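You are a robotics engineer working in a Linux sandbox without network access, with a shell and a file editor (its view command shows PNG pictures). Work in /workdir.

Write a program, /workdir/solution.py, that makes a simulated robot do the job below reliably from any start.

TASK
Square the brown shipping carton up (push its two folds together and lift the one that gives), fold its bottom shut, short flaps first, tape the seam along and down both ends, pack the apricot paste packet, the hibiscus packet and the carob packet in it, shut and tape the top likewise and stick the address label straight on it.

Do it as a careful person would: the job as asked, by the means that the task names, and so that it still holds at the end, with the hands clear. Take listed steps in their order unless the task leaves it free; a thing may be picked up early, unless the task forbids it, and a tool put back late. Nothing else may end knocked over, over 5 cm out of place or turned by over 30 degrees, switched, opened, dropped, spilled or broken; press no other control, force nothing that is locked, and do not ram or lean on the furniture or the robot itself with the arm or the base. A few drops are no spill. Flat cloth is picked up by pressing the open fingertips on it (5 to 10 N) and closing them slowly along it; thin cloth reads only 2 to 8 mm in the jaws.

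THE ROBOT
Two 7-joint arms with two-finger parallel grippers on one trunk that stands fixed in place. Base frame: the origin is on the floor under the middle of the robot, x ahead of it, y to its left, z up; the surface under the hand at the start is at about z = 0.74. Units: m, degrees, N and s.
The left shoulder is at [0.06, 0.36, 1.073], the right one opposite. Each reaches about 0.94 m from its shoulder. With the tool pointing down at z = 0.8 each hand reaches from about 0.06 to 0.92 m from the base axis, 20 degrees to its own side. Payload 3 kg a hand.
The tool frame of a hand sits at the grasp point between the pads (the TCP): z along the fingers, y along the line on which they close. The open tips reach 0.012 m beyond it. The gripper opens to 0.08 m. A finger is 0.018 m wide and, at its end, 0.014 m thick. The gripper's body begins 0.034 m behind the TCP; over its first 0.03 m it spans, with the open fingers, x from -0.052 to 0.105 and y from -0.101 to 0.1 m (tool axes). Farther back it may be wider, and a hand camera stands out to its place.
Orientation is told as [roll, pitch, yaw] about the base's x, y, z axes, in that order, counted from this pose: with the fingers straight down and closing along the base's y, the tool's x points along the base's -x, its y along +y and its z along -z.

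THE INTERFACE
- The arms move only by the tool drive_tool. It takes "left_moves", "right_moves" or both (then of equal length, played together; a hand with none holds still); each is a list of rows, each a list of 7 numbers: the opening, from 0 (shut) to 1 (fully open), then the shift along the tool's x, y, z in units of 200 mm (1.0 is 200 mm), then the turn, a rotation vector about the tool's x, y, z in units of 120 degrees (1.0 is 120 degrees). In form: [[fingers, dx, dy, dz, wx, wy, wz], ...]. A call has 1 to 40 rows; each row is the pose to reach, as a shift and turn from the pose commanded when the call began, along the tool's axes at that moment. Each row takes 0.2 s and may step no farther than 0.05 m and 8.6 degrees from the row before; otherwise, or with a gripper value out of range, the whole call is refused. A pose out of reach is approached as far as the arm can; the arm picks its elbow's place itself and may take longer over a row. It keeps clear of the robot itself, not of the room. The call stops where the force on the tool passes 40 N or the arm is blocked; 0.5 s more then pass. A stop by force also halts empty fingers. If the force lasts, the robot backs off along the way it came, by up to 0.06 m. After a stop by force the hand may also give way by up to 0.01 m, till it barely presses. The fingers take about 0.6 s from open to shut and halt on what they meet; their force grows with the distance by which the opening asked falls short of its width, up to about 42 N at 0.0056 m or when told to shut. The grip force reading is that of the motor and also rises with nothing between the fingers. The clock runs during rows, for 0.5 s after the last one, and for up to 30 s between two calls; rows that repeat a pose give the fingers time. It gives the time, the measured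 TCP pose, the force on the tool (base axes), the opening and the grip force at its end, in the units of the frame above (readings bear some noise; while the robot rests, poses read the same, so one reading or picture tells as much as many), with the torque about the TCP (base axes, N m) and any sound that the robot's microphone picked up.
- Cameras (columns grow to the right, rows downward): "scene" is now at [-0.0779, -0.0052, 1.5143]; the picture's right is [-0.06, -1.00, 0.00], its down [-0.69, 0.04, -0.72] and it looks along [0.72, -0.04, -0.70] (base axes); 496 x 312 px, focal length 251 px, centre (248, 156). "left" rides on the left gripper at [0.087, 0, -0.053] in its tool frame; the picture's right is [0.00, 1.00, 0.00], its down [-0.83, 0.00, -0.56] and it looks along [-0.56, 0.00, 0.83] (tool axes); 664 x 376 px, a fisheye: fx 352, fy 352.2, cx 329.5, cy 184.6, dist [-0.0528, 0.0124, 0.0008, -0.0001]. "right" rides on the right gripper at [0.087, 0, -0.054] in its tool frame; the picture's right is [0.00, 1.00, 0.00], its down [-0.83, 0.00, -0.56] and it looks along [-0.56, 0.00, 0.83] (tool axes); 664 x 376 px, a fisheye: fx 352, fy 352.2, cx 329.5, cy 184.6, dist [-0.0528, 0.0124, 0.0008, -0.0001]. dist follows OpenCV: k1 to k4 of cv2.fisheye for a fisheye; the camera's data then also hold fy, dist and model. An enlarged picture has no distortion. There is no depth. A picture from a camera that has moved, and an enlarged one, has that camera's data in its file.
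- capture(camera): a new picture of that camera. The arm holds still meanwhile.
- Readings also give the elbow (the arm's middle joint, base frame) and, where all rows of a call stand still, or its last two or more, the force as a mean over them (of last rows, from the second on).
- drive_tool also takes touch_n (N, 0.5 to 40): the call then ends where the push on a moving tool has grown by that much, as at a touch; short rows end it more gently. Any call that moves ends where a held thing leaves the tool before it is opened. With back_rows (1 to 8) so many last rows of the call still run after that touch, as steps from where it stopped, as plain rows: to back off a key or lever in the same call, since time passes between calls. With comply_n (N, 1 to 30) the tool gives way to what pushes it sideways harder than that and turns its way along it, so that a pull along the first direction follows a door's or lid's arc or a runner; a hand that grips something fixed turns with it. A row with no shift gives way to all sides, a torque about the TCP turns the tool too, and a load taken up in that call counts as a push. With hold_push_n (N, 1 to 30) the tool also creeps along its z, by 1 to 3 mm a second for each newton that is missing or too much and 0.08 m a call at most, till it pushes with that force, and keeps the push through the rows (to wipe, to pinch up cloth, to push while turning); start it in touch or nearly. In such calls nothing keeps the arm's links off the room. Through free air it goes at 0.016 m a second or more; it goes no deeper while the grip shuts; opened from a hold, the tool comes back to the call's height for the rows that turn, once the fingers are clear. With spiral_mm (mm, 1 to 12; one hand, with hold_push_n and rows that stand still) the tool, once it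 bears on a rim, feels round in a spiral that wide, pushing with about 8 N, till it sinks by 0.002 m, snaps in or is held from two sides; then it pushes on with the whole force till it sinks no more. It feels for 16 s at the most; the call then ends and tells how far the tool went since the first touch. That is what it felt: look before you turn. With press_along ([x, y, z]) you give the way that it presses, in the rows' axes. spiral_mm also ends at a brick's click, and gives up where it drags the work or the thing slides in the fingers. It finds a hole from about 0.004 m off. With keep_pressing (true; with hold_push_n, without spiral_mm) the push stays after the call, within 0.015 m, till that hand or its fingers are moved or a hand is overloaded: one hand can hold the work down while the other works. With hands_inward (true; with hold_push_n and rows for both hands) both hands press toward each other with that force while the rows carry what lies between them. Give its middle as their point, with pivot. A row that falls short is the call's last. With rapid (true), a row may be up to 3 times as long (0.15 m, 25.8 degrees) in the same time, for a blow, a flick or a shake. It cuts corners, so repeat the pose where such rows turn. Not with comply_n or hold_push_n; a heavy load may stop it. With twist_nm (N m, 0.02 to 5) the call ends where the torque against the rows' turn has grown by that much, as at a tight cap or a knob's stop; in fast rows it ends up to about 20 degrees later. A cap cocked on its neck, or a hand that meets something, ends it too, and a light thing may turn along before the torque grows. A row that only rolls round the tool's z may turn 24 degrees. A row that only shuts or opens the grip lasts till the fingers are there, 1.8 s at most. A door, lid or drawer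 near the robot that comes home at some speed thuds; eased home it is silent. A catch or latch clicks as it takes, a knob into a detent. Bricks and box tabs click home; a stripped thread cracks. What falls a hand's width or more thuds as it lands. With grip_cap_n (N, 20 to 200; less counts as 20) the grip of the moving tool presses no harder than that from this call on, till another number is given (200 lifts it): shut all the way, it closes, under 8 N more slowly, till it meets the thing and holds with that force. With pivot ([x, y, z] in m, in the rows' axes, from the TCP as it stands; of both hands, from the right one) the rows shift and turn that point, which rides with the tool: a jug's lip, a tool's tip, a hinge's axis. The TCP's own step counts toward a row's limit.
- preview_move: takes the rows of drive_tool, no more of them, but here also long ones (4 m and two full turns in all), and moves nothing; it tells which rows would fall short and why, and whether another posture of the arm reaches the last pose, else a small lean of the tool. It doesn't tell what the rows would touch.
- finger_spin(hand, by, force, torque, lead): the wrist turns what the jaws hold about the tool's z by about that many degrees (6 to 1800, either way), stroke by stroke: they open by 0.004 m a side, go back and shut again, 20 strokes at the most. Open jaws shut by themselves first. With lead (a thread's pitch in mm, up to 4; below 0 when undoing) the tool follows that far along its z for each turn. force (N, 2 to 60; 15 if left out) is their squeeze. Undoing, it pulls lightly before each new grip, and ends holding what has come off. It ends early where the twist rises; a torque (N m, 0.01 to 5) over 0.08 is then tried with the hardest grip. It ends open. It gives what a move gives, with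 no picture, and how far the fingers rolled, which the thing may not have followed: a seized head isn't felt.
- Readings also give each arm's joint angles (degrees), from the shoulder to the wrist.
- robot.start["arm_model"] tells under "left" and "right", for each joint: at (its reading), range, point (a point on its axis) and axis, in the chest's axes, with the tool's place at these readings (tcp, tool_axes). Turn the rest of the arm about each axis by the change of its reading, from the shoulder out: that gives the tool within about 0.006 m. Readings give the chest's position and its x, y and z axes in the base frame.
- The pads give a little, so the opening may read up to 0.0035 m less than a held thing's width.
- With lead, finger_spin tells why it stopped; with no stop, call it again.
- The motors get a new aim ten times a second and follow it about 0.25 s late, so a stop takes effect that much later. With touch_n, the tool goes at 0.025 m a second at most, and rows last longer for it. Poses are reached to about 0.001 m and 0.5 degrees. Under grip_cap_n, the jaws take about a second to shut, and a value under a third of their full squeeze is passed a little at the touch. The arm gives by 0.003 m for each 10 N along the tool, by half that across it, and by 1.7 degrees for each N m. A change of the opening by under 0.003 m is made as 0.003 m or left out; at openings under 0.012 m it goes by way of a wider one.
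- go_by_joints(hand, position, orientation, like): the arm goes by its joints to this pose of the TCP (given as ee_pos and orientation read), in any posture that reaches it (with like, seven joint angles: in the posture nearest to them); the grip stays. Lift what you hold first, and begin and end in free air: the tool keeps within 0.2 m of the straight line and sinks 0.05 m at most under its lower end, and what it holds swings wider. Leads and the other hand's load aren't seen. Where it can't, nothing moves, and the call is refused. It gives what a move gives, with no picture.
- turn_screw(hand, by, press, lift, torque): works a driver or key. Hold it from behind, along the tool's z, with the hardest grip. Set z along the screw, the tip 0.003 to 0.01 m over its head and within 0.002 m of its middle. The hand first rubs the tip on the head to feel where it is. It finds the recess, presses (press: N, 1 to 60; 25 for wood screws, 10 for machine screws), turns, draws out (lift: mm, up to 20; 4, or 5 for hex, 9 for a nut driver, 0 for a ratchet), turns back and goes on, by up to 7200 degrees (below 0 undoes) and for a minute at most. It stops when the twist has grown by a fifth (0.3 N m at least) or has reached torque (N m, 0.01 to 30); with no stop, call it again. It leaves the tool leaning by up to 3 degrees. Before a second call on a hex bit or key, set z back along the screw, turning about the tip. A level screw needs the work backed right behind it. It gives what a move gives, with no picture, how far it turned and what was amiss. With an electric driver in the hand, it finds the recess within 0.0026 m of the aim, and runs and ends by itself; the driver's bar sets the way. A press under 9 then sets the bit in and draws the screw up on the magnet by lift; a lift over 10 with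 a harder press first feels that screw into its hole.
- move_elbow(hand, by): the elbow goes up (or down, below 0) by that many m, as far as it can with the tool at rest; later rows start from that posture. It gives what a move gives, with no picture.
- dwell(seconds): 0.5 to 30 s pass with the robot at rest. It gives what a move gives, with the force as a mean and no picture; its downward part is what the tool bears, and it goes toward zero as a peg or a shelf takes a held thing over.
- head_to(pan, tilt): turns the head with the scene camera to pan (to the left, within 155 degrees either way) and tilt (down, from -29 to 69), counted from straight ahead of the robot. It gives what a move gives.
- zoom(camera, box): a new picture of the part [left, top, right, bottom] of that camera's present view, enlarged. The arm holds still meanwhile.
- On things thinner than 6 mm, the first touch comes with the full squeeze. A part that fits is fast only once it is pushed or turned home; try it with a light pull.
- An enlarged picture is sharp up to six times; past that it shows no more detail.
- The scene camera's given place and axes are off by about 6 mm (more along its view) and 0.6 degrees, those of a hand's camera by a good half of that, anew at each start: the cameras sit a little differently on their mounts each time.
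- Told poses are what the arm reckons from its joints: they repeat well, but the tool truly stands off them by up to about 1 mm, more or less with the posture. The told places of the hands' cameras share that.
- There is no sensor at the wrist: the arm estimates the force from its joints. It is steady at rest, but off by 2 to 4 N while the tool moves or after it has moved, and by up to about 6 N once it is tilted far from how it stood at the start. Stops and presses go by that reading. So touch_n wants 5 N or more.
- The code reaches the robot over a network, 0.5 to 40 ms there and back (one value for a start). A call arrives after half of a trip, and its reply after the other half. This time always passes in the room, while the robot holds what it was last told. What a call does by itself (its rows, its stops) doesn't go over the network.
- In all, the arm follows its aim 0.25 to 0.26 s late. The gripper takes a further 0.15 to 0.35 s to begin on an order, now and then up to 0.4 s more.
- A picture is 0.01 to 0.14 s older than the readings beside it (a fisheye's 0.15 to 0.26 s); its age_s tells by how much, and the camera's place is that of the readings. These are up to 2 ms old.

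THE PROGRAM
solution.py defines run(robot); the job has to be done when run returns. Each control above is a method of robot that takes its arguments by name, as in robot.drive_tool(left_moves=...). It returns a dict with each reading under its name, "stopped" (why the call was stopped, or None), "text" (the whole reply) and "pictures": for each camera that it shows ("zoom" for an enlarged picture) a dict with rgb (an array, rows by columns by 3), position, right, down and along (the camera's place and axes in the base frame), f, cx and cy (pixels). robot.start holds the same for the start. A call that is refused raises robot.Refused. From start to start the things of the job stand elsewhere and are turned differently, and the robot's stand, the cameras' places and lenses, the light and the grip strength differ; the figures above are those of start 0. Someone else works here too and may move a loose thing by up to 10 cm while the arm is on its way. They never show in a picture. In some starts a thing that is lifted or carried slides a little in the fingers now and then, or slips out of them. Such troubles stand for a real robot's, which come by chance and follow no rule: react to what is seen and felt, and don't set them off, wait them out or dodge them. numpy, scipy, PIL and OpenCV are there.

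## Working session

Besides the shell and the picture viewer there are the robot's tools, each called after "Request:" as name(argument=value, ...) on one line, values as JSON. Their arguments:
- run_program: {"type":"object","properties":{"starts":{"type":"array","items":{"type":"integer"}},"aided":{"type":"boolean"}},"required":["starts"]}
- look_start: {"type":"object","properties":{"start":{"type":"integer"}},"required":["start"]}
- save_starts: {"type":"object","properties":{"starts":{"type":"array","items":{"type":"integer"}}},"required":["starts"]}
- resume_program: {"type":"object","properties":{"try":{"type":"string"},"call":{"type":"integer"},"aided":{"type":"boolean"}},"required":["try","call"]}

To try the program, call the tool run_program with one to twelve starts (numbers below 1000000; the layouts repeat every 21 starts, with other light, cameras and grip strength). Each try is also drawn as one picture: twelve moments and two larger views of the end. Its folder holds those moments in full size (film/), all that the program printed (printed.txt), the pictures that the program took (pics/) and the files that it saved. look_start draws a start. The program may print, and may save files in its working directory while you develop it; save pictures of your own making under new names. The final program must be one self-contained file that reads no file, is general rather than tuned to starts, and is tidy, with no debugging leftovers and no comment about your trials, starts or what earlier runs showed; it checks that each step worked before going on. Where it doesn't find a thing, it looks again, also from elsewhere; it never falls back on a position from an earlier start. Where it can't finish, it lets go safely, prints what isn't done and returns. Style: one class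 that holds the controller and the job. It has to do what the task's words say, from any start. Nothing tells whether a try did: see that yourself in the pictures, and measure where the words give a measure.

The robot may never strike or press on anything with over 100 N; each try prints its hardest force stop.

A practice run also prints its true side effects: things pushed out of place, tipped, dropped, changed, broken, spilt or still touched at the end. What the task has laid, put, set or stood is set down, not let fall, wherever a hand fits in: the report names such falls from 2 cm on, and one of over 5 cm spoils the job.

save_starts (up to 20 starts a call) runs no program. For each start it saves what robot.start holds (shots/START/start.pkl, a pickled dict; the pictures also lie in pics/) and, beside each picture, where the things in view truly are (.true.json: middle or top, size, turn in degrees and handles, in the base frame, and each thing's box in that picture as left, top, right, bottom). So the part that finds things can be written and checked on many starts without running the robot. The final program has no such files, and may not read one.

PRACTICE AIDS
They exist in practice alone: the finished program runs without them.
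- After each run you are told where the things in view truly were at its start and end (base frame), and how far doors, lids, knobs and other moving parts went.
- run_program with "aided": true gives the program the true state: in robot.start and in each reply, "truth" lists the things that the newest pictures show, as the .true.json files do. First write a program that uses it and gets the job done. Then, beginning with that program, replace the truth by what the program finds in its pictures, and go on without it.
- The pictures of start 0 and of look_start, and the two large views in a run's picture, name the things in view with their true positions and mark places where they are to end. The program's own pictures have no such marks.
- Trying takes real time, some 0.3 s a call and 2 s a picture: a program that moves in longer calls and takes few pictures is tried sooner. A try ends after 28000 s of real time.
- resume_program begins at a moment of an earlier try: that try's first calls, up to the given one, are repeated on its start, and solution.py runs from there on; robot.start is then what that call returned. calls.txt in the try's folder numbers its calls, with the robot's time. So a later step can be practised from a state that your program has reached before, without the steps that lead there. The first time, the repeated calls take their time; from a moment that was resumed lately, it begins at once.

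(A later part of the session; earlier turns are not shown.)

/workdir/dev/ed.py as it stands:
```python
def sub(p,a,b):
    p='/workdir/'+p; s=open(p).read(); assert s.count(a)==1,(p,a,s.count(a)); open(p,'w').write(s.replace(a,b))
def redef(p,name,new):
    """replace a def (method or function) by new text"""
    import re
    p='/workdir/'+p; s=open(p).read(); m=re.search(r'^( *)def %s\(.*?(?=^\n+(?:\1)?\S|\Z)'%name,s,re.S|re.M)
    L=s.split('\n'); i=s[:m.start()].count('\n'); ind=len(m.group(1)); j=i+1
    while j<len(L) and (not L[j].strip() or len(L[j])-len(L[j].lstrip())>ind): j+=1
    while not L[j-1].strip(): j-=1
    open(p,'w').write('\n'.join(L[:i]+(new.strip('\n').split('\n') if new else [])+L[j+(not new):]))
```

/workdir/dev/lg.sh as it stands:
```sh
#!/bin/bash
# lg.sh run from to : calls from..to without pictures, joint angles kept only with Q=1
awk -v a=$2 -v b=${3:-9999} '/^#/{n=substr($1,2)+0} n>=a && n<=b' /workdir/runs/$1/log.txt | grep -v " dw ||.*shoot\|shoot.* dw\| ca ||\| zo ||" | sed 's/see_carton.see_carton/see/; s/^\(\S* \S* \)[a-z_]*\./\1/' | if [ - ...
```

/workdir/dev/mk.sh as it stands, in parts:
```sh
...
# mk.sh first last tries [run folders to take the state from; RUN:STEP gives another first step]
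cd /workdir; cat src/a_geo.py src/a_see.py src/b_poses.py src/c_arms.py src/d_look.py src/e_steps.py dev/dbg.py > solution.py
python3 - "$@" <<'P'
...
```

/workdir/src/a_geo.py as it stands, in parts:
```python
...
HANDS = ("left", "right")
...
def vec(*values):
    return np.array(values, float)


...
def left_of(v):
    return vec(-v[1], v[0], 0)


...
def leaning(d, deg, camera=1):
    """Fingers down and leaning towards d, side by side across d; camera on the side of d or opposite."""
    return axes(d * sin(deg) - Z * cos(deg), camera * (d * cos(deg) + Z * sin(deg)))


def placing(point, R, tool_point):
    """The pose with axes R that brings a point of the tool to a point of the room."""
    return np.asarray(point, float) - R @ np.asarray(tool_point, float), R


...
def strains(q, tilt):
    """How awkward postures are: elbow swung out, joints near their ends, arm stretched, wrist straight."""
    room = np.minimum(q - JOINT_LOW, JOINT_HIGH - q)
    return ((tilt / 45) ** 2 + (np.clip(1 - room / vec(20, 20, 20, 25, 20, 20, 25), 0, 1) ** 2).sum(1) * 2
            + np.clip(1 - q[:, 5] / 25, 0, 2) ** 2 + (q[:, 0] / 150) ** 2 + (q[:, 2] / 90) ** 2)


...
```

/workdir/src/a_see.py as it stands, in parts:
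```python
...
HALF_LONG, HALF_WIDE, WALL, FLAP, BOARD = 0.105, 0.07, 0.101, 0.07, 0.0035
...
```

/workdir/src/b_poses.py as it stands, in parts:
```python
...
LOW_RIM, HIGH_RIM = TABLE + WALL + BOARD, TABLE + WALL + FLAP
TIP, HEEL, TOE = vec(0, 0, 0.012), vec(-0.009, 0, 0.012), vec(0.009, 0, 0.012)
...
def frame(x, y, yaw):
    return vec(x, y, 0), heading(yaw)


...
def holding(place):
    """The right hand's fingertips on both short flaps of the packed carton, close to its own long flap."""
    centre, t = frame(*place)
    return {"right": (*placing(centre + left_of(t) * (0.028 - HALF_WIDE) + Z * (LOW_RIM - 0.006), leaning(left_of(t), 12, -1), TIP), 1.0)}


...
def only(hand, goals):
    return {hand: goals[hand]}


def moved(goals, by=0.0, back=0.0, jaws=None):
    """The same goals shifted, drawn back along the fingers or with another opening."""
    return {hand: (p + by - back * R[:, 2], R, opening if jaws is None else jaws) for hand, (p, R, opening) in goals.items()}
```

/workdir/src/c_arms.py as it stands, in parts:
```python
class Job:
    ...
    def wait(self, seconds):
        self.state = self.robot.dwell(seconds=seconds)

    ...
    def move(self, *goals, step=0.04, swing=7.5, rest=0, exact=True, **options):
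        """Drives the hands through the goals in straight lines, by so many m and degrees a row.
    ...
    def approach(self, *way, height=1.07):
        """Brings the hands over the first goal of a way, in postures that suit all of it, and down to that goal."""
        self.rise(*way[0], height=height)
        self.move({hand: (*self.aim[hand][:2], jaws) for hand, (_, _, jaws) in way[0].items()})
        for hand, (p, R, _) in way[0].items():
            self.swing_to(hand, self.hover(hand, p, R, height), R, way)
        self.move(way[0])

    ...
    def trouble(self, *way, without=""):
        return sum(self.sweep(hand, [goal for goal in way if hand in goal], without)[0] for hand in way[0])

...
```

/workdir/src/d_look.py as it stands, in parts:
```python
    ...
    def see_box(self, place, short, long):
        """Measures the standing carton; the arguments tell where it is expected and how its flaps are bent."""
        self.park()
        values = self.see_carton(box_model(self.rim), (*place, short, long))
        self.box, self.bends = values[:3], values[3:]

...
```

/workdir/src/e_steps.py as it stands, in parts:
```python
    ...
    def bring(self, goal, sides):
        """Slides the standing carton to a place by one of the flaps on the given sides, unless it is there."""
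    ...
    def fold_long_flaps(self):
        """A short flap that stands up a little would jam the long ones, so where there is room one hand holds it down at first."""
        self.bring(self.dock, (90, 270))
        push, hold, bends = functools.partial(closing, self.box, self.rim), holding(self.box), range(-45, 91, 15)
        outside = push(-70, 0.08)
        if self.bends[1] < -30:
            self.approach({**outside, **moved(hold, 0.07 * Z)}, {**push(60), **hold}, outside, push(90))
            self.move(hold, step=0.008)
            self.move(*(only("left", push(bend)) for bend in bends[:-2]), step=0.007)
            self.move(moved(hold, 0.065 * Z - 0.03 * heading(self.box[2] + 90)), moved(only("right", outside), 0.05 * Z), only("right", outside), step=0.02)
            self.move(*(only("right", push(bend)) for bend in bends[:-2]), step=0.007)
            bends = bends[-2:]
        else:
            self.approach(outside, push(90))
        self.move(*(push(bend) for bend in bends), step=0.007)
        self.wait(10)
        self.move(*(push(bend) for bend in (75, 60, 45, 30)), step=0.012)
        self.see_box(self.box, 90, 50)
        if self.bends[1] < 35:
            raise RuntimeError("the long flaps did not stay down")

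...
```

View /workdir/runs/062_start0/film.png

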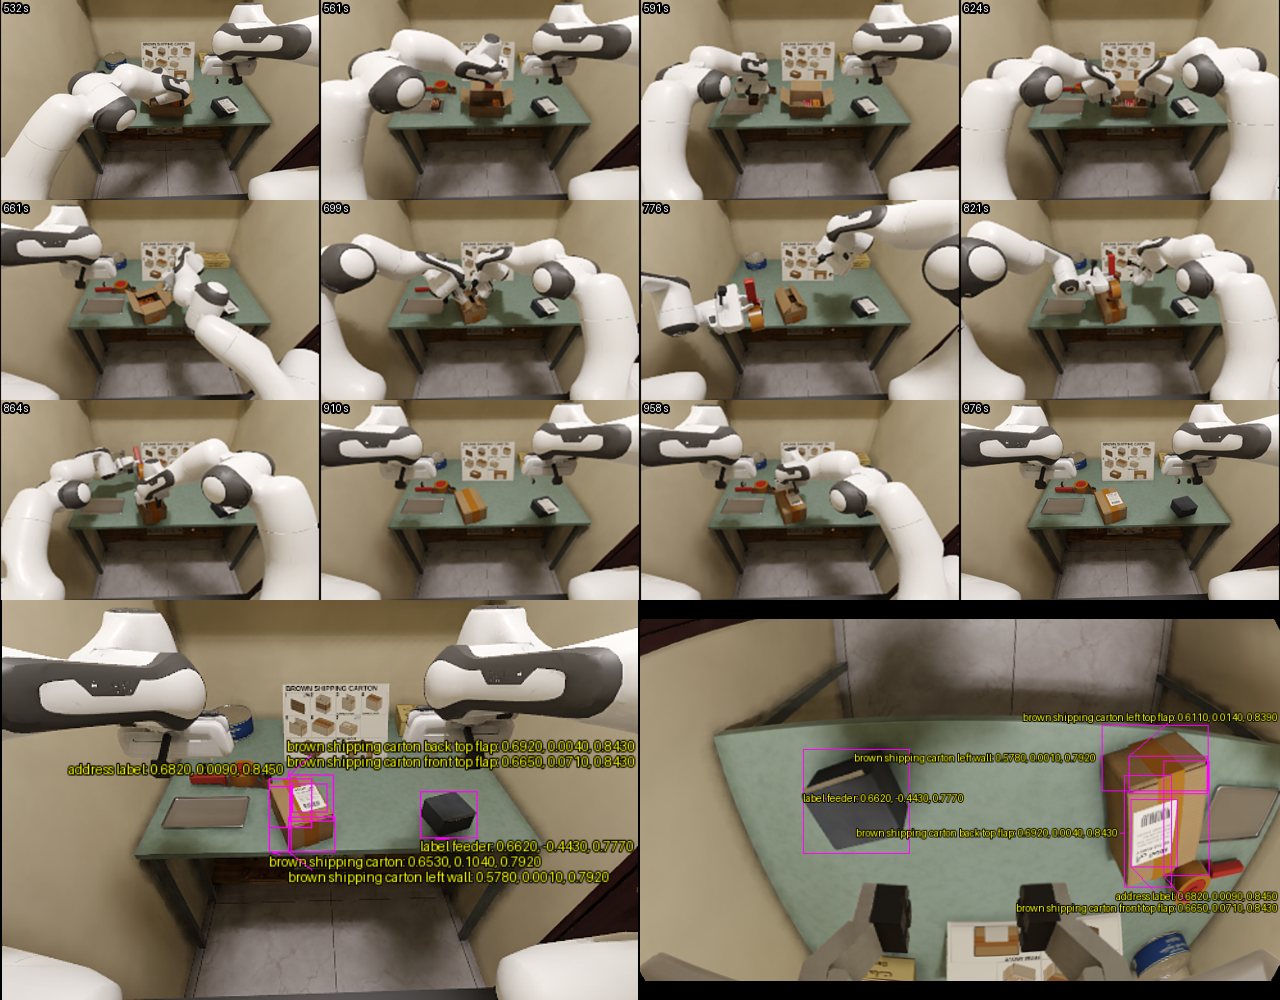

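```bash
cd /workdir && python3 - <<'P'
exec(open('dev/ed.py').read())
redef('src/b_poses.py','holding','''def holding(hand, place, back=0.0, up=0.0):
    """One hand's fingertips on both short flaps of the packed carton, close to the long flap on its own side."""
    centre, t = frame(*place)
    n = left_of(t) * (1 if hand == "right" else -1)
    return {hand: (*placing(centre + n * (0.028 - HALF_WIDE - back) + Z * (LOW_RIM - 0.006 + up), leaning(n, 12, -1), TIP), 1.0)}
''')
redef('src/e_steps.py','fold_long_flaps','''    def fold_long_flaps(self):
        """A short flap that stands up a little would jam the long ones, so where there is room one hand holds it down at first."""
        self.bring(self.dock, (90, 270))
        push = functools.partial(closing, self.box, self.rim)
        outside, way = push(-70, 0.08), [push(bend) for bend in range(-45, 76, 15)]
        if self.bends[1] < -30:
            holder, folder = sorted(HANDS, key=lambda hand: self.trouble(holding(hand, self.box)))
            hold = functools.partial(holding, holder, self.box)
            self.approach({**outside, **hold(0, 0.07)}, {**way[-1], **hold()}, outside, push(90))
            self.move(hold(), step=0.008)
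            self.move(*(only(folder, goal) for goal in way), step=0.007)
            self.move(hold(0.03, 0.065), moved(only(holder, outside), 0.05 * Z), only(holder, outside), step=0.02)
            self.move(*(only(holder, goal) for goal in way), step=0.007)
        else:
            self.approach(outside, push(90))
            self.move(*way, step=0.007)
        self.move(push(90), step=0.007)
        self.wait(10)
        self.move(*way[:-5:-1], step=0.012)
        self.see_box(self.box, 90, 50)
        if self.bends[1] < 35:
            raise RuntimeError("the long flaps did not stay down")
''')
P
cat dev/t21.py; dev/mk.sh 15 99 2 060_start0 061_start4
```

```text
exec(open('/workdir/dev/t20.py').read().split("if __name__")[0])
exec(open('/workdir/src/b_poses.py').read()); exec(open('/workdir/src/c_arms.py').read())
TAB={0:(0,.555,.545),1:(45,.54,.475),2:(0,.556,.598),3:(0,.555,.529),4:(45,.545,.478),5:(0,.605,.58),6:(0,.544,.532),7:(0,.55,.545),8:(0,.543,.54),9:(0,.555,.635),10:(0,.559,.535),11:(0,.555,.538),12:(0,.533,.63),13:(0,.538,.584),14:(0,.557,.632),15:(0,.555,.547),16:(45,.55,.475),17:(0,.563,.587),18:(0,.554,.641),19:(0,.555,.53),20:(0,.548,.521)}
class R0:
    def __init__(s,n): s.start=pickle.load(open(f'/workdir/shots/{n}/start.pkl','rb'))
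def setup(s):
    j=Job(R0(s)); a,F,L=TAB[s]; f=heading(a); j.table=vec(*(F*f+(L-0.625)*left_of(f))[:2],a); T=alltruth(s)
    for k in (s+21,s+42):
        if k in STARTS: T={**alltruth(k),**T}
    for n in THINGS:
        t=true_place(T,n)
        if t is None and n=='tape gun': t=vec(*((F+0.345)*f+(L-0.3)*left_of(f))[:2],a-90)
        if t is None and n=='label': t=vec(*((F+0.13)*f+(L-0.94)*left_of(f))[:2],a)
        if t is not None: j.places[n]=t
    a,b=j.places['apricot paste packet'],j.places['carob packet']; j.places['tray']=vec(*(a+b)[:2]/2,yaw_of(b-a))
    return j
if __name__=='__main__':
  for s in map(int,sys.argv[1:]):
    j=setup(s); t0=time.time(); j.bench=j.best_place(j.bench_cost,(90,105,75,120)); j.dock=j.best_place(j.dock_cost,(25,10,40)); sq=j.best_place(j.squaring_cost,range(-120,-44,15)); f=lambda p,c:'(%.3f %.3f %.0f)'%tuple(p)+'+'.join('%.0f'%x for x in c(p))
    print(s,'flat',f(j.places['carton'],j.squaring_cost),'->',f(sq,j.squaring_cost),j.folder(sq)[1],'B',f(j.bench,j.bench_cost),'D',f(j.dock,j.dock_cost),'%.0fs'%(time.time()-t0),flush=True)
060_start0 resume at call 314
061_start4 resume at call 332
```

Request:
resume_program(try="061_start4", call=332, aided=true)

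```text
start 4: the program ran to its end; ended at 892 s after 96 calls; force stops 0; side effects: parcel back top is still touched; parcel front top is still touched; parcel gun is still touched; picture: runs/064_start4/film.png
truly, at the start (base frame, m): brown shipping carton middle [0.562, 0.435, 0.742], turned -45.0 degrees; apricot paste packet middle [0.277, 0.714, 0.759], turned 42.0 degrees; brown shipping carton inside top [0.53, 0.404, 0.813], turned -45.0 degrees; hibiscus packet middle [0.334, 0.651, 0.764], turned 42.0 degrees; carob packet middle [0.391, 0.588, 0.762], turned 42.0 degrees; address label middle [0.824, 0.167, 0.815], turned -58.0 degrees; brown shipping carton left bottom flap middle [0.479, 0.402, 0.748], turned to 0.0 degrees (shut 90.0, open 0.0); packet tray middle [0.334, 0.651, 0.746], turned -48.0 degrees; brown shipping carton left wall middle [0.537, 0.46, 0.748], turned to 2.0 degrees (shut 90.0, open 0.0); brown shipping carton front bottom flap middle [0.501, 0.374, 0.742], turned to 0.0 degrees (shut 90.0, open 0.0); brown shipping carton left top flap middle [0.595, 0.519, 0.748], turned to 0.0 degrees (shut 90.0, open 0.0); brown shipping carton front top flap middle [0.623, 0.497, 0.742], turned to 0.0 degrees (shut 90.0, open 0.0); red tape gun middle [0.459, 0.831, 0.769], turned -59.0 degrees; brown shipping carton back bottom flap middle [0.6, 0.275, 0.751], turned to 0.0 degrees (shut 90.0, open 0.0); brown shipping carton right bottom flap middle [0.628, 0.253, 0.744], turned to -0.0 degrees (shut 90.0, open 0.0); brown shipping carton back wall middle [0.661, 0.337, 0.751], turned to 178.0 degrees (shut 90.0, open 0.0)
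truly, at the end (base frame, m): brown shipping carton middle [0.604, 0.293, 0.792], turned -167.0 degrees; apricot paste packet middle [0.526, 0.339, 0.762], turned 105.0 degrees; brown shipping carton inside top [0.588, 0.363, 0.748], turned -167.0 degrees; hibiscus packet middle [0.582, 0.352, 0.765], turned 102.0 degrees; carob packet middle [0.651, 0.371, 0.765], turned 103.0 degrees; address label middle [0.824, 0.167, 0.815], turned -58.0 degrees; brown shipping carton left top flap middle [0.654, 0.377, 0.84], turned to 88.5 degrees (shut 90.0, open 0.0); brown shipping carton front top flap middle [0.598, 0.318, 0.868], turned to 44.9 degrees (shut 90.0, open 0.0); red tape gun middle [0.312, 0.525, 1.052], turned 15.0 degrees; brown shipping carton back top flap middle [0.571, 0.405, 0.866], turned to 50.0 degrees (shut 90.0, open 0.0); brown shipping carton left wall middle [0.689, 0.387, 0.792], turned to 87.3 degrees (shut 90.0, open 0.0); brown shipping carton right top flap middle [0.515, 0.347, 0.839], turned to 90.1 degrees (shut 90.0, open 0.0); brown shipping carton back wall middle [0.565, 0.431, 0.792], turned to 92.7 degrees (shut 90.0, open 0.0); brown shipping carton left bottom flap middle [0.654, 0.377, 0.745], turned to 89.7 degrees (shut 90.0, open 0.0); brown shipping carton front bottom flap middle [0.596, 0.328, 0.742], turned to 90.0 degrees (shut 90.0, open 0.0); brown shipping carton right wall middle [0.481, 0.338, 0.792], turned to 87.3 degrees (shut 90.0, open 0.0)
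truly, parts that move: brown shipping carton left bottom flap turns from 90 (shut) to 0 (open) degrees: 0 at the start, 0 to 89.7 on the way, 89.7 at the end; brown shipping carton left wall turns from 90 (shut) to 0 (open) degrees: 2 at the start, 2 to 87.3 on the way, 87.3 at the end; brown shipping carton front bottom flap turns from 90 (shut) to 0 (open) degrees: 0 at the start, 0 to 90 on the way, 90 at the end; brown shipping carton left top flap turns from 90 (shut) to 0 (open) degrees: 0 at the start, 0 to 94 on the way, 88.5 at the end; brown shipping carton front top flap turns from 90 (shut) to 0 (open) degrees: 0 at the start, -49.1 to 69.2 on the way, 44.9 at the end; brown shipping carton back bottom flap turns from 90 (shut) to 0 (open) degrees: 0 at the start, 0 to 0 on the way, 0 at the end; brown shipping carton right bottom flap turns from 90 (shut) to 0 (open) degrees: -0 at the start, -0 to -0 on the way, -0 at the end; brown shipping carton back wall turns from 90 (shut) to 0 (open) degrees: 178 at the start, 92.7 to 178 on the way, 92.7 at the end
Could not tape the top: the right hand fell short of its goal
GAVE UP 16 tape the top the right hand fell short of its goal
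```

```bash
cd /workdir && Q=1 dev/lg.sh 064_start4 348 440 | sed 's/bbf=90 //; s/fbf=90 //; s/[lr]bf=90 //g; s/[lr]w=8. //g; s/attempt.//' | cut -c1-230
```

```text
   SEE model 0.62 [589 340] [11 95 -48] err [-3.5 -2.8 -0.2]
#349 t732 fold_long_flaps.approach dr | L[404 601 1123] F[0 1 -0] o80.1 q[-29 -24 -6 136 -3 69 12] | R[357 -63 1123] F[1 0 -1] o55.9 q[35 -25 8 136 4 68 -4] || btf=-44 rtf=90 C[606 272 792] y-169 t90
#350 t734 fold_long_flaps.approach.swing_to go | L[507 508 1099] F[0 2 1] o80.1 q[-2 -15 -18 130 4 64 -39] || btf=-44 ftf=-49 ltf=79 rtf=90 C[606 272 792] y-169 t90
#351 t736 fold_long_flaps.approach.swing_to go | L[580 383 1070] F[0 0 1] o80.1 q[20 -6 -26 125 11 59 -90] || btf=-44 ftf=-49 ltf=79 rtf=90 C[606 272 792] y-169 t90
#352 t738 fold_long_flaps.approach.swing_to go | R[488 77 1132] F[0 -0 -1] o55.9 q[38 5 2 106 24 64 -44] || btf=-44 ftf=-49 ltf=79 rtf=90 C[606 272 792] y-169 t90
#353 t740 fold_long_flaps.approach.swing_to go | R[619 181 1070] F[0 -2 -2] o55.9 q[42 34 -5 77 44 58 -84] || btf=-44 ftf=-49 ltf=79 rtf=90 C[606 272 792] y-169 t90
#354 t741 fold_long_flaps.approach dr | L[580 384 920] F[-1 0 -1] o80.1 q[19 9 -24 133 25 41 -103] | R[619 183 872] F[0 -1 -1] o55.9 q[40 49 -0 80 52 44 -98] || btf=-44 ftf=-49 ltf=79 rtf=90 C[606 272 792] y-169 t90
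#355 t744 fold_long_flaps dr | L[580 383 851] F[2 2 0] o80.1 q[19 19 -22 132 36 34 -112] || btf=-44 ftf=-49 ltf=94 rtf=94 C[606 272 792] y-169 t90
#356 t750 fold_long_flaps dr | R[595 314 878] F[2 -7 2] o56.1 q[41 67 13 50 27 44 -73] || btf=-41 ftf=58 ltf=93 rtf=93 C[604 286 792] y-169 t90
#357 t752 fold_long_flaps dr | L[558 498 873] F[1 -1 -1] o55.9 q[1 22 -28 124 55 63 -143] || btf=-41 ftf=55 ltf=89 rtf=90 C[603 289 792] y-169 t90
#358 t758 fold_long_flaps dr | L[584 365 877] F[-1 4 2] o55.9 q[10 18 -20 129 61 52 -135] || btf=75 ftf=56 ltf=89 rtf=90 C[603 289 792] y-169 t90
#359 t759 fold_long_flaps dr | L[584 363 866] F[0 4 0] o55.9 q[10 20 -19 129 62 52 -136] | R[594 319 872] F[-3 -6 10] o55.9 q[41 69 14 48 27 44 -73] || btf=85 ftf=69 ltf=89 rtf=90 C[603 289 792] y-169 t90
#360 t769 fold_long_flaps.wait dw || btf=86 ftf=69 ltf=89 rtf=90 C[603 289 792] y-169 t90
#361 t772 fold_long_flaps dr | L[576 402 892] F[-2 -2 -2] o55.9 q[7 16 -22 129 57 56 -135] | R[600 278 892] F[0 -0 -1] o55.9 q[36 59 16 64 29 41 -78] || btf=49 ftf=32 ltf=88 rtf=90 C[603 289 792] y-169 t90
#362 t773 fold_long_flaps.see_box.park.rise dr | L[576 402 1070] F[-1 0 -4] o55.9 q[7 -3 -23 125 40 68 -114] | R[601 277 1070] F[1 -1 -2] o55.9 q[36 48 15 58 25 56 -67] || btf=49 ftf=32 ltf=88 rtf=90 C[603 289 792] y-169 t90
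#363 t777 fold_long_flaps.see_box.park.swing_to go | L[404 601 1123] F[1 -0 -2] o55.9 q[-28 -25 -6 136 -3 68 13] || btf=49 ftf=32 ltf=88 rtf=90 C[603 289 792] y-169 t90
#364 t779 fold_long_flaps.see_box.park.swing_to go | R[483 142 1142] F[1 0 -2] o55.9 q[37 11 10 97 14 62 -35] || btf=49 ftf=32 ltf=88 rtf=90 C[603 289 792] y-169 t90
#365 t781 fold_long_flaps.see_box.park.swing_to go | R[357 -63 1123] F[2 1 -2] o55.9 q[36 -25 8 136 4 68 -3] || btf=49 ftf=32 ltf=88 rtf=90 C[603 289 792] y-169 t90
   SEE model 0.60 [590 357] [10 95 42] err [1.0 -2.0 -1.5]
STEP 16 tape the top at call 366 t=781
   SEE model 0.59 [590 357] [9 104 42] err [0.2 -2.4 -1.6]
#368 t782 tape.take.reach_for.approach dr | L[404 601 1123] F[0 2 -1] o55.9 q[-28 -25 -6 136 -3 68 12] || btf=49 ftf=32 ltf=88 rtf=90 C[603 289 792] y-169 t90
#369 t785 tape.take.reach_for.approach.swing_to go | L[437 702 1070] F[1 1 -2] o55.9 q[-6 -6 -40 124 14 64 -57] || btf=49 rtf=90 C[603 289 792] y-169 t90
#370 t787 tape.take.reach_for.approach.swing_to go | L[416 848 1070] F[0 1 -0] o55.9 q[30 23 -89 122 39 42 -136] ||  C[603 289 792] y-169 t90
#371 t789 tape.take.reach_for.approach dr | L[416 847 854] F[-0 0 1] o55.9 q[-4 37 -46 122 72 24 -161] ||  C[603 289 792] y-169 t90
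   SPOT tape gun 0.40 [489 810 305] err [2 6 3]
#374 t792 tape.take dr | L[421 849 809] F[1 1 1] o55.9 q[-9 42 -40 119 80 21 -166] ||  C[603 289 792] y-169 t90
#375 t793 tape.take dr | L[429 858 776] F[1 1 2] o55.9 q[-12 47 -37 114 83 21 -168] ||  C[603 289 792] y-169 t90
#376 t795 tape.take dr | L[428 858 780] F[-2 0 7] o26.5 q[-12 47 -37 114 82 21 -167] ||  C[603 289 792] y-169 t90 HELD red t[-41 16 9]g25
#377 t798 tape.take dr | L[429 858 866] F[1 2 -5] o21.9 q[-2 38 -50 122 129 28 -209] ||  C[603 289 792] y-169 t90 HELD red t[-42 17 6]g25
#378 t801 tape.rise dr | L[428 858 1200] F[0 0 -4] o21.9 q[-7 -12 -45 127 3 17 -111] ||  C[603 289 792] y-169 t90 HELD red t[-41 18 7]g25
#379 t803 tape.swing_to go | L[373 763 1093] F[-1 -1 -6] o21.9 q[-3 -9 -52 122 11 67 -63] ||  C[603 289 792] y-169 t90 HELD red t[-42 18 7]g25
#380 t805 tape.swing_to go | L[335 623 1095] F[-1 -1 -8] o21.9 q[-8 -6 -52 124 28 105 -18] || btf=49 rtf=90 C[603 289 792] y-169 t90 HELD red t[-42 18 6]g25
#381 t807 tape.swing_to go | L[331 545 1094] F[-1 -2 -7] o21.9 q[6 18 -72 129 50 139 8] || btf=49 ftf=32 ltf=88 rtf=90 C[603 289 792] y-169 t90 HELD red t[-42 17 7]g25
#382 t808 tape.steady.approach dr | R[357 -63 1123] F[1 1 -0] o80.1 q[36 -25 8 136 4 68 -3] || btf=49 ftf=32 ltf=88 rtf=90 C[603 289 792] y-169 t90 HELD red t[-42 18 7]g25
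#383 t810 tape.steady.approach.swing_to go | R[561 123 1101] F[1 0 0] o80.1 q[32 14 15 104 -28 40 -69] || btf=49 ftf=32 ltf=88 rtf=90 C[603 289 792] y-169 t90 HELD red t[-42 17 6]g25
#384 t812 tape.steady.approach.swing_to go | R[655 264 985] F[1 -1 -1] o80.1 q[29 52 21 73 -58 11 -136] || btf=49 ftf=32 ltf=88 rtf=90 C[603 289 792] y-169 t90 HELD red t[-42 18 7]g25
#385 t813 tape.steady.approach dr | R[655 265 940] F[1 -1 -1] o80.1 q[32 56 16 71 -61 8 -131] || btf=49 ftf=32 ltf=88 rtf=90 C[603 289 792] y-169 t90 HELD red t[-42 18 6]g25
#386 t815 tape.steady dr | R[638 363 919] F[3 -0 -3] o80.1 q[43 80 24 32 -51 23 -148] || btf=49 ftf=32 ltf=88 rtf=90 C[603 289 792] y-169 t90 HELD red t[-42 17 7]g26
#387 t818 tape.steady dr | R[638 361 887] F[2 0 2] o69.5 q[52 87 -2 24 -7 20 -170] || btf=61 ftf=54 ltf=89 rtf=90 C[603 289 792] y-169 t90 HELD red t[-42 18 7]g25
   NOTE 387 ['right hand out of reach, approached as far as the arm can: row 10 (row 10: the arm is stretched; short by 0.005 m and 2.0 degrees)']
FAILED 16 RuntimeError('the right hand fell short of its goal') | move:608 < steady:1160 < tape:1180 < f:1430
#388 t820 back_off.back_off.wait dw || btf=61 ftf=54 ltf=89 rtf=90 C[603 289 792] y-169 t90 HELD red t[-42 18 7]g25
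#389 t821 back_off.back_off dr | R[638 362 905] F[2 -1 -0] o65.6 q[54 78 -6 37 -0 16 -172] || btf=50 ftf=39 ltf=88 rtf=90 C[603 292 792] y-167 t90 HELD red t[-42 18 7]g25
#390 t823 back_off.back_off.put_back.approach.rise dr | L[332 545 1200] F[0 -2 -6] o21.9 q[13 -16 -73 130 51 126 42] || btf=50 ftf=39 ltf=88 rtf=90 C[604 293 792] y-167 t90 HELD red t[-42 17 6]g25
#391 t823 back_off.back_off.put_back.approach dr | L[332 544 1201] F[-0 -1 -6] o21.9 q[13 -16 -73 130 51 126 42] || btf=50 ftf=38 ltf=88 rtf=90 C[604 293 792] y-167 t90 HELD red t[-42 18 6]g25
#392 t825 back_off.back_off.put_back.approach.swing_to go | L[381 628 1200] F[-1 -2 -7] o21.9 q[-11 -16 -46 120 39 100 -4] || btf=50 ftf=38 ltf=88 rtf=90 C[604 293 792] y-167 t90 HELD red t[-41 17 7]g25
#393 t827 back_off.back_off.put_back.approach.swing_to go | L[402 757 1199] F[0 -0 -6] o21.9 q[-22 -14 -34 117 22 69 -59] || btf=50 ftf=38 ltf=88 rtf=90 C[604 293 792] y-167 t90 HELD red t[-42 18 7]g24
#394 t829 back_off.back_off.put_back.approach.swing_to go | L[426 857 1200] F[1 -1 -5] o21.9 q[-39 -8 -15 124 14 26 -120] || btf=50 ftf=38 ltf=88 rtf=90 C[604 293 792] y-167 t90 HELD red t[-42 17 7]g25
#395 t832 back_off.back_off.put_back.approach dr | L[427 857 867] F[1 -0 -5] o21.9 q[-19 30 -30 119 118 16 -208] || btf=50 ftf=38 ltf=88 rtf=90 C[604 293 792] y-167 t90 HELD red t[-42 17 7]g25
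#396 t834 back_off.back_off.put_back dr | L[427 857 782] F[1 3 2] o21.9 q[-13 46 -38 114 59 28 -148] || btf=51 ftf=38 ltf=88 rtf=90 C[604 293 792] y-167 t90 HELD red t[-42 17 7]g24
#397 t837 back_off.back_off.put_back dr | L[427 857 782] F[1 -0 0] o63.8 q[-13 46 -38 114 58 27 -148] || btf=51 ftf=38 ltf=88 rtf=90 C[604 293 792] y-167 t90
#398 t838 back_off.back_off.put_back dr | L[419 843 858] F[2 0 0] o63.8 q[-4 36 -48 121 50 31 -142] || btf=51 ftf=37 ltf=88 rtf=90 C[604 293 792] y-167 t90
#399 t839 back_off.back_off dr | L[419 843 858] F[2 -0 0] o63.8 q[-4 36 -48 121 50 31 -142] || btf=51 ftf=37 ltf=88 rtf=90 C[604 293 792] y-167 t90
#400 t840 back_off.back_off dr | L[416 838 887] F[0 1 -1] o63.8 q[-0 33 -52 123 45 33 -139] || btf=51 ftf=38 ltf=88 rtf=90 C[604 293 792] y-167 t90
#401 t842 back_off.back_off dr | R[637 361 904] F[1 -2 -1] o65.6 q[54 78 -6 37 -1 15 -172] || btf=51 ftf=38 ltf=88 rtf=90 C[604 293 792] y-167 t90
#402 t843 back_off.back_off dr | R[622 345 923] F[2 0 -2] o65.5 q[55 65 -6 59 -1 6 -171] || btf=49 ftf=32 ltf=88 rtf=90 C[604 293 792] y-167 t90
#403 t845 back_off.back_off.park.rise dr | L[415 839 1070] F[-0 0 0] o63.8 q[24 18 -82 117 22 51 -124] | R[622 345 1067] F[2 -1 -1] o65.5 q[54 52 -5 60 -2 18 -173] || btf=49 ftf=32 ltf=88 rtf=90 C[604 293 792] y-167 t90
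#404 t847 back_off.back_off.park.swing_to go | L[431 709 1070] F[-0 1 0] o63.8 q[-2 -6 -43 124 7 64 -54] || btf=49 ftf=32 ltf=88 rtf=90 C[604 293 792] y-167 t90
#405 t849 back_off.back_off.park.swing_to go | L[404 601 1123] F[-0 1 0] o63.8 q[-28 -25 -6 136 -2 68 12] || btf=49 ftf=32 ltf=88 rtf=90 C[604 293 792] y-167 t90
#406 t852 back_off.back_off.park.swing_to go | R[546 157 1143] F[2 0 -1] o65.5 q[46 14 0 98 1 43 -88] || btf=49 ftf=32 ltf=88 rtf=90 C[604 293 792] y-167 t90
#407 t855 back_off.back_off.park.swing_to go | R[357 -63 1123] F[1 0 -1] o65.5 q[35 -25 9 136 4 68 -4] || btf=49 ftf=32 ltf=88 rtf=90 C[604 293 792] y-167 t90
STEP 16 tape the top at call 407 t=855
   SEE model 0.60 [588 361] [12 108 36] err [0.1 -2.2 -0.6]
#409 t856 tape.take.reach_for.approach dr | L[404 601 1123] F[-0 -0 -1] o55.8 q[-28 -25 -6 136 -2 68 12] || btf=49 ftf=32 ltf=88 rtf=90 C[604 293 792] y-167 t90
#410 t858 tape.take.reach_for.approach.swing_to go | L[442 706 1070] F[-0 -2 -1] o55.8 q[-1 -8 -44 126 10 60 -54] || btf=49 rtf=90 C[604 293 792] y-167 t90
#411 t861 tape.take.reach_for.approach.swing_to go | L[419 847 1070] F[1 0 0] o55.8 q[30 15 -86 123 27 38 -127] ||  C[604 293 792] y-167 t90
#412 t863 tape.take.reach_for.approach dr | L[420 846 853] F[2 0 1] o55.8 q[-10 34 -40 123 66 19 -156] ||  C[604 293 792] y-167 t90
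   SPOT tape gun 0.40 [491 810 306] err [1 4 2]
#415 t865 tape.take dr | L[422 847 809] F[2 0 -0] o55.8 q[-15 39 -33 120 73 17 -161] ||  C[604 293 792] y-167 t90
#416 t868 tape.take dr | L[430 856 776] F[1 0 -1] o55.8 q[-17 45 -31 115 77 17 -163] ||  C[604 293 792] y-167 t90
#417 t870 tape.take dr | L[429 856 778] F[-0 1 6] o23.8 q[-17 45 -31 115 76 17 -162] ||  C[604 293 792] y-167 t90 HELD red t[-39 17 4]g25
#418 t873 tape.take dr | L[430 856 866] F[2 2 -5] o21.9 q[-2 38 -49 122 130 26 -209] ||  C[604 293 792] y-167 t90 HELD red t[-39 17 4]g25
#419 t876 tape.rise dr | L[430 857 1200] F[0 1 -4] o21.9 q[-8 -12 -44 127 0 17 -107] ||  C[604 293 792] y-167 t90 HELD red t[-39 18 4]g25
#420 t878 tape.swing_to go | L[368 761 1094] F[0 1 -7] o21.9 q[-2 -11 -53 123 9 66 -59] ||  C[604 293 792] y-167 t90 HELD red t[-39 18 4]g25
#421 t880 tape.swing_to go | L[327 616 1094] F[-1 -1 -6] o21.9 q[-8 -10 -52 127 28 102 -14] || btf=49 rtf=90 C[604 293 792] y-167 t90 HELD red t[-40 17 3]g25
#422 t882 tape.swing_to go | L[321 534 1095] F[-0 -3 -7] o21.9 q[9 10 -75 135 50 133 13] || btf=49 ftf=32 ltf=88 rtf=90 C[604 293 792] y-167 t90 HELD red t[-40 17 3]g25
#423 t883 tape.steady.approach dr | R[357 -63 1123] F[0 -1 -0] o79.6 q[35 -25 9 136 4 69 -4] || btf=49 ftf=32 ltf=88 rtf=90 C[604 293 792] y-167 t90 HELD red t[-40 17 4]g25
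#424 t886 tape.steady.approach.swing_to go | R[555 137 1094] F[1 -0 -0] o79.6 q[30 16 19 103 -28 41 -72] || btf=49 ftf=32 ltf=88 rtf=90 C[604 293 792] y-167 t90 HELD red t[-40 18 4]g25
#425 t888 tape.steady.approach.swing_to go | R[658 272 985] F[1 -0 -2] o79.6 q[26 56 27 70 -59 12 -142] || btf=49 ftf=32 ltf=88 rtf=90 C[604 293 792] y-167 t90 HELD red t[-40 18 3]g25
#426 t889 tape.steady.approach dr | R[658 272 939] F[2 -0 -1] o79.6 q[28 60 24 68 -61 9 -138] || btf=49 ftf=32 ltf=88 rtf=90 C[604 293 792] y-167 t90 HELD red t[-40 18 3]g25
#427 t890 tape.steady dr | R[635 368 920] F[2 -1 -2] o79.6 q[47 84 16 25 -32 24 -161] || btf=49 ftf=32 ltf=88 rtf=90 C[604 293 792] y-167 t90 HELD red t[-40 18 4]g26
#428 t892 tape.steady dr | R[634 366 897] F[4 -1 2] o79.6 q[54 83 -8 30 -0 18 -169] || btf=50 ftf=45 ltf=88 rtf=90 C[604 293 792] y-167 t90 HELD red t[-41 18 4]g25
   NOTE 428 ['right hand out of reach, approached as far as the arm can: row 7 (row 7: the arm is stretched; short by 0.006 m and 0.0 degrees)']
FAILED 16 RuntimeError('the right hand fell short of its goal') | move:608 < steady:1160 < tape:1180 < f:1430
```

```bash
cd /workdir && python3 - <<'P'
exec(open('dev/ed.py').read())
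sub('src/e_steps.py','''            self.move(*(only(holder, goal) for goal in way), step=0.007)
        else:
            self.approach(outside, push(90))
            self.move(*way, step=0.007)
        self.move(push(90), step=0.007)
''','''            way[:7] = [{**way[k], **only(folder, push(75 - 5 * k))} for k in range(7)]
        else:
            self.approach(outside, push(90))
        self.move(*way, push(90), step=0.007)
''')
sub('src/e_steps.py','''        self.move(*way[:-5:-1], step=0.012)
''','''        self.move(*(push(bend) for bend in (75, 60, 45, 30)), step=0.012)
''')
P
export OMP_NUM_THREADS=1 OPENBLAS_NUM_THREADS=1; (python3 dev/t21.py 0 1 2 3 4 5 6 7 8 9 10 > tmp/p1.txt &  python3 dev/t21.py 11 12 13 14 15 16 17 18 19 20 > tmp/p2.txt; wait); cat tmp/p1.txt tmp/p2.txt
```

```text
0 flat (0.694 -0.032 -85)0+0+1+0 -> (0.707 -0.029 -77)0+0+0+0 1 B (0.679 -0.051 89)0+0+0+0+0 D (0.685 0.021 24)0+0+0+0+0+0 19s
1 flat (0.680 0.391 55)0+0+133+225 -> (0.666 0.320 -123)3+5+2+2 -1 B (0.601 0.322 90)1+0+0+0+0 D (0.606 0.317 10)1+1+2+3+0+0 34s
2 flat (0.754 -0.067 -89)0+0+70+29 -> (0.818 -0.046 -81)1+0+4+6 1 B (0.675 -0.032 103)0+0+0+2+4 D (0.684 0.011 23)0+0+0+0+0+2 41s
3 flat (0.738 -0.107 -97)0+0+37+29 -> (0.715 -0.086 -72)1+0+0+0 -1 B (0.681 -0.084 89)0+0+0+0+0 D (0.684 0.012 23)0+0+0+0+0+0 19s
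4 flat (0.611 0.386 -45)0+0+112+53 -> (0.660 0.326 -127)2+6+1+2 -1 B (0.566 0.366 90)1+0+0+0+1 D (0.557 0.369 6)2+2+1+2+0+0 30s
5 flat (0.745 -0.093 -84)0+0+58+23 -> (0.775 -0.027 -74)1+0+0+1 -1 B (0.743 -0.016 90)0+0+0+1+1 D (0.715 0.051 27)2+1+0+0+1+1 35s
6 flat (0.680 -0.081 -95)0+0+67+26 -> (0.789 -0.147 -78)1+0+0+1 -1 B (0.737 -0.089 91)0+0+0+1+1 D (0.677 0.000 22)0+0+0+0+0+2 19s
7 flat (0.727 -0.083 -94)0+0+23+8 -> (0.730 -0.073 -75)0+0+0+0 1 B (0.685 -0.013 88)0+0+0+0+0 D (0.687 0.021 24)0+0+0+0+0+0 23s
8 flat (0.725 -0.115 -64)0+0+1+1 -> (0.718 -0.109 -72)0+0+0+0 1 B (0.684 -0.076 89)0+0+0+0+0 D (0.682 0.017 23)0+0+0+0+0+1 21s
9 flat (0.676 -0.056 -103)0+2+62+3 -> (0.704 -0.036 -126)1+5+3+1 -1 B (0.698 0.019 89)0+0+0+7+1 D (0.689 0.024 24)0+0+0+0+0+1 43s
10 flat (0.734 -0.176 -79)0+2+82+34 -> (0.786 -0.109 -88)1+0+0+0 1 B (0.687 -0.097 95)0+0+0+0+2 D (0.689 -0.030 24)0+1+0+0+0+1 54s
11 flat (0.745 -0.135 -90)0+0+56+26 -> (0.722 -0.093 -68)1+0+0+0 1 B (0.676 -0.079 91)0+0+0+0+0 D (0.677 -0.019 22)0+0+0+0+0+0 30s
12 flat (0.691 -0.073 -110)0+0+61+27 -> (0.701 -0.006 -104)1+0+0+0 1 B (0.688 -0.013 88)0+0+0+0+0 D (0.696 0.037 26)0+0+0+0+0+0 22s
13 flat (0.745 -0.085 -90)0+0+56+27 -> (0.730 -0.045 -62)1+0+1+0 1 B (0.654 -0.044 81)0+0+0+0+1 D (0.696 0.039 26)0+0+0+0+0+1 31s
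14 flat (0.712 0.024 -78)0+0+1+0 -> (0.712 0.029 -79)0+0+0+0 1 B (0.679 0.063 90)0+0+0+0+0 D (0.693 0.112 24)0+0+0+0+0+0 17s
15 flat (0.704 -0.040 -87)0+0+1+0 -> (0.708 -0.042 -75)0+0+0+0 1 B (0.676 -0.054 90)0+0+0+0+0 D (0.697 0.038 26)0+0+0+0+0+0 18s
16 flat (0.637 0.338 -44)0+0+132+60 -> (0.686 0.303 -128)2+6+1+2 -1 B (0.583 0.353 89)1+0+0+0+0 D (0.584 0.345 6)2+1+1+1+0+0 28s
17 flat (0.735 -0.058 -107)0+0+28+21 -> (0.719 -0.038 -72)1+0+0+0 1 B (0.693 -0.026 90)0+0+0+0+0 D (0.693 0.033 25)0+0+0+0+0+0 20s
18 flat (0.723 -0.012 -103)0+0+35+18 -> (0.785 -0.017 -93)1+0+0+0 1 B (0.675 0.004 94)0+0+0+0+0 D (0.690 0.066 24)0+0+0+0+0+0 18s
19 flat (0.745 -0.135 -90)0+0+56+26 -> (0.722 -0.088 -72)1+0+0+0 1 B (0.684 -0.080 89)0+0+0+0+0 D (0.687 0.007 23)0+1+0+0+0+0 20s
20 flat (0.745 -0.135 -90)0+0+56+26 -> (0.720 -0.088 -73)1+0+0+0 1 B (0.696 -0.082 91)0+0+0+0+1 D (0.684 0.014 23)0+0+0+0+0+0 22s
```

```bash
cd /workdir && python3 - <<'P'
exec(open('dev/ed.py').read())
sub('src/a_geo.py','''(np.clip(1 - room / vec(20, 20, 20, 25, 20, 20, 25), 0, 1) ** 2).sum(1) * 2''','''np.clip(1 - room / vec(20, 20, 20, 25, 20, 20, 25), 0, 1) ** 2 @ vec(2, 2, 2, 7, 2, 2, 2)''')
P
export OMP_NUM_THREADS=1 OPENBLAS_NUM_THREADS=1; (python3 dev/t21.py 1 4 9 > tmp/p1.txt &  python3 dev/t21.py 16 2 5 > tmp/p2.txt; wait); cat tmp/p1.txt tmp/p2.txt; dev/mk.sh 0 99 3
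```

```text
1 flat (0.680 0.391 55)0+0+133+226 -> (0.666 0.311 -127)3+6+1+2 -1 B (0.584 0.342 90)1+0+0+1+1 D (0.605 0.310 6)2+3+2+3+0+0 36s
4 flat (0.611 0.386 -45)0+0+112+53 -> (0.667 0.312 -129)2+7+1+2 -1 B (0.599 0.328 88)2+0+0+0+1 D (0.564 0.352 -1)3+2+1+1+0+0 28s
9 flat (0.676 -0.056 -103)0+2+62+3 -> (0.700 -0.038 -125)1+6+3+1 -1 B (0.695 0.021 90)0+0+0+7+1 D (0.688 0.027 25)0+0+0+0+0+1 47s
16 flat (0.637 0.338 -44)0+0+132+60 -> (0.677 0.305 -131)1+7+1+3 -1 B (0.572 0.365 89)1+0+0+0+1 D (0.599 0.331 6)2+3+2+3+0+0 45s
2 flat (0.754 -0.067 -89)0+0+70+29 -> (0.815 -0.044 -82)1+0+6+8 1 B (0.673 -0.032 103)0+0+0+2+4 D (0.683 0.011 23)0+0+0+0+0+2 44s
5 flat (0.745 -0.093 -84)0+0+58+23 -> (0.775 -0.024 -75)1+0+0+1 -1 B (0.725 -0.014 91)0+0+0+1+1 D (0.710 0.049 27)3+1+0+0+1+1 32s
```

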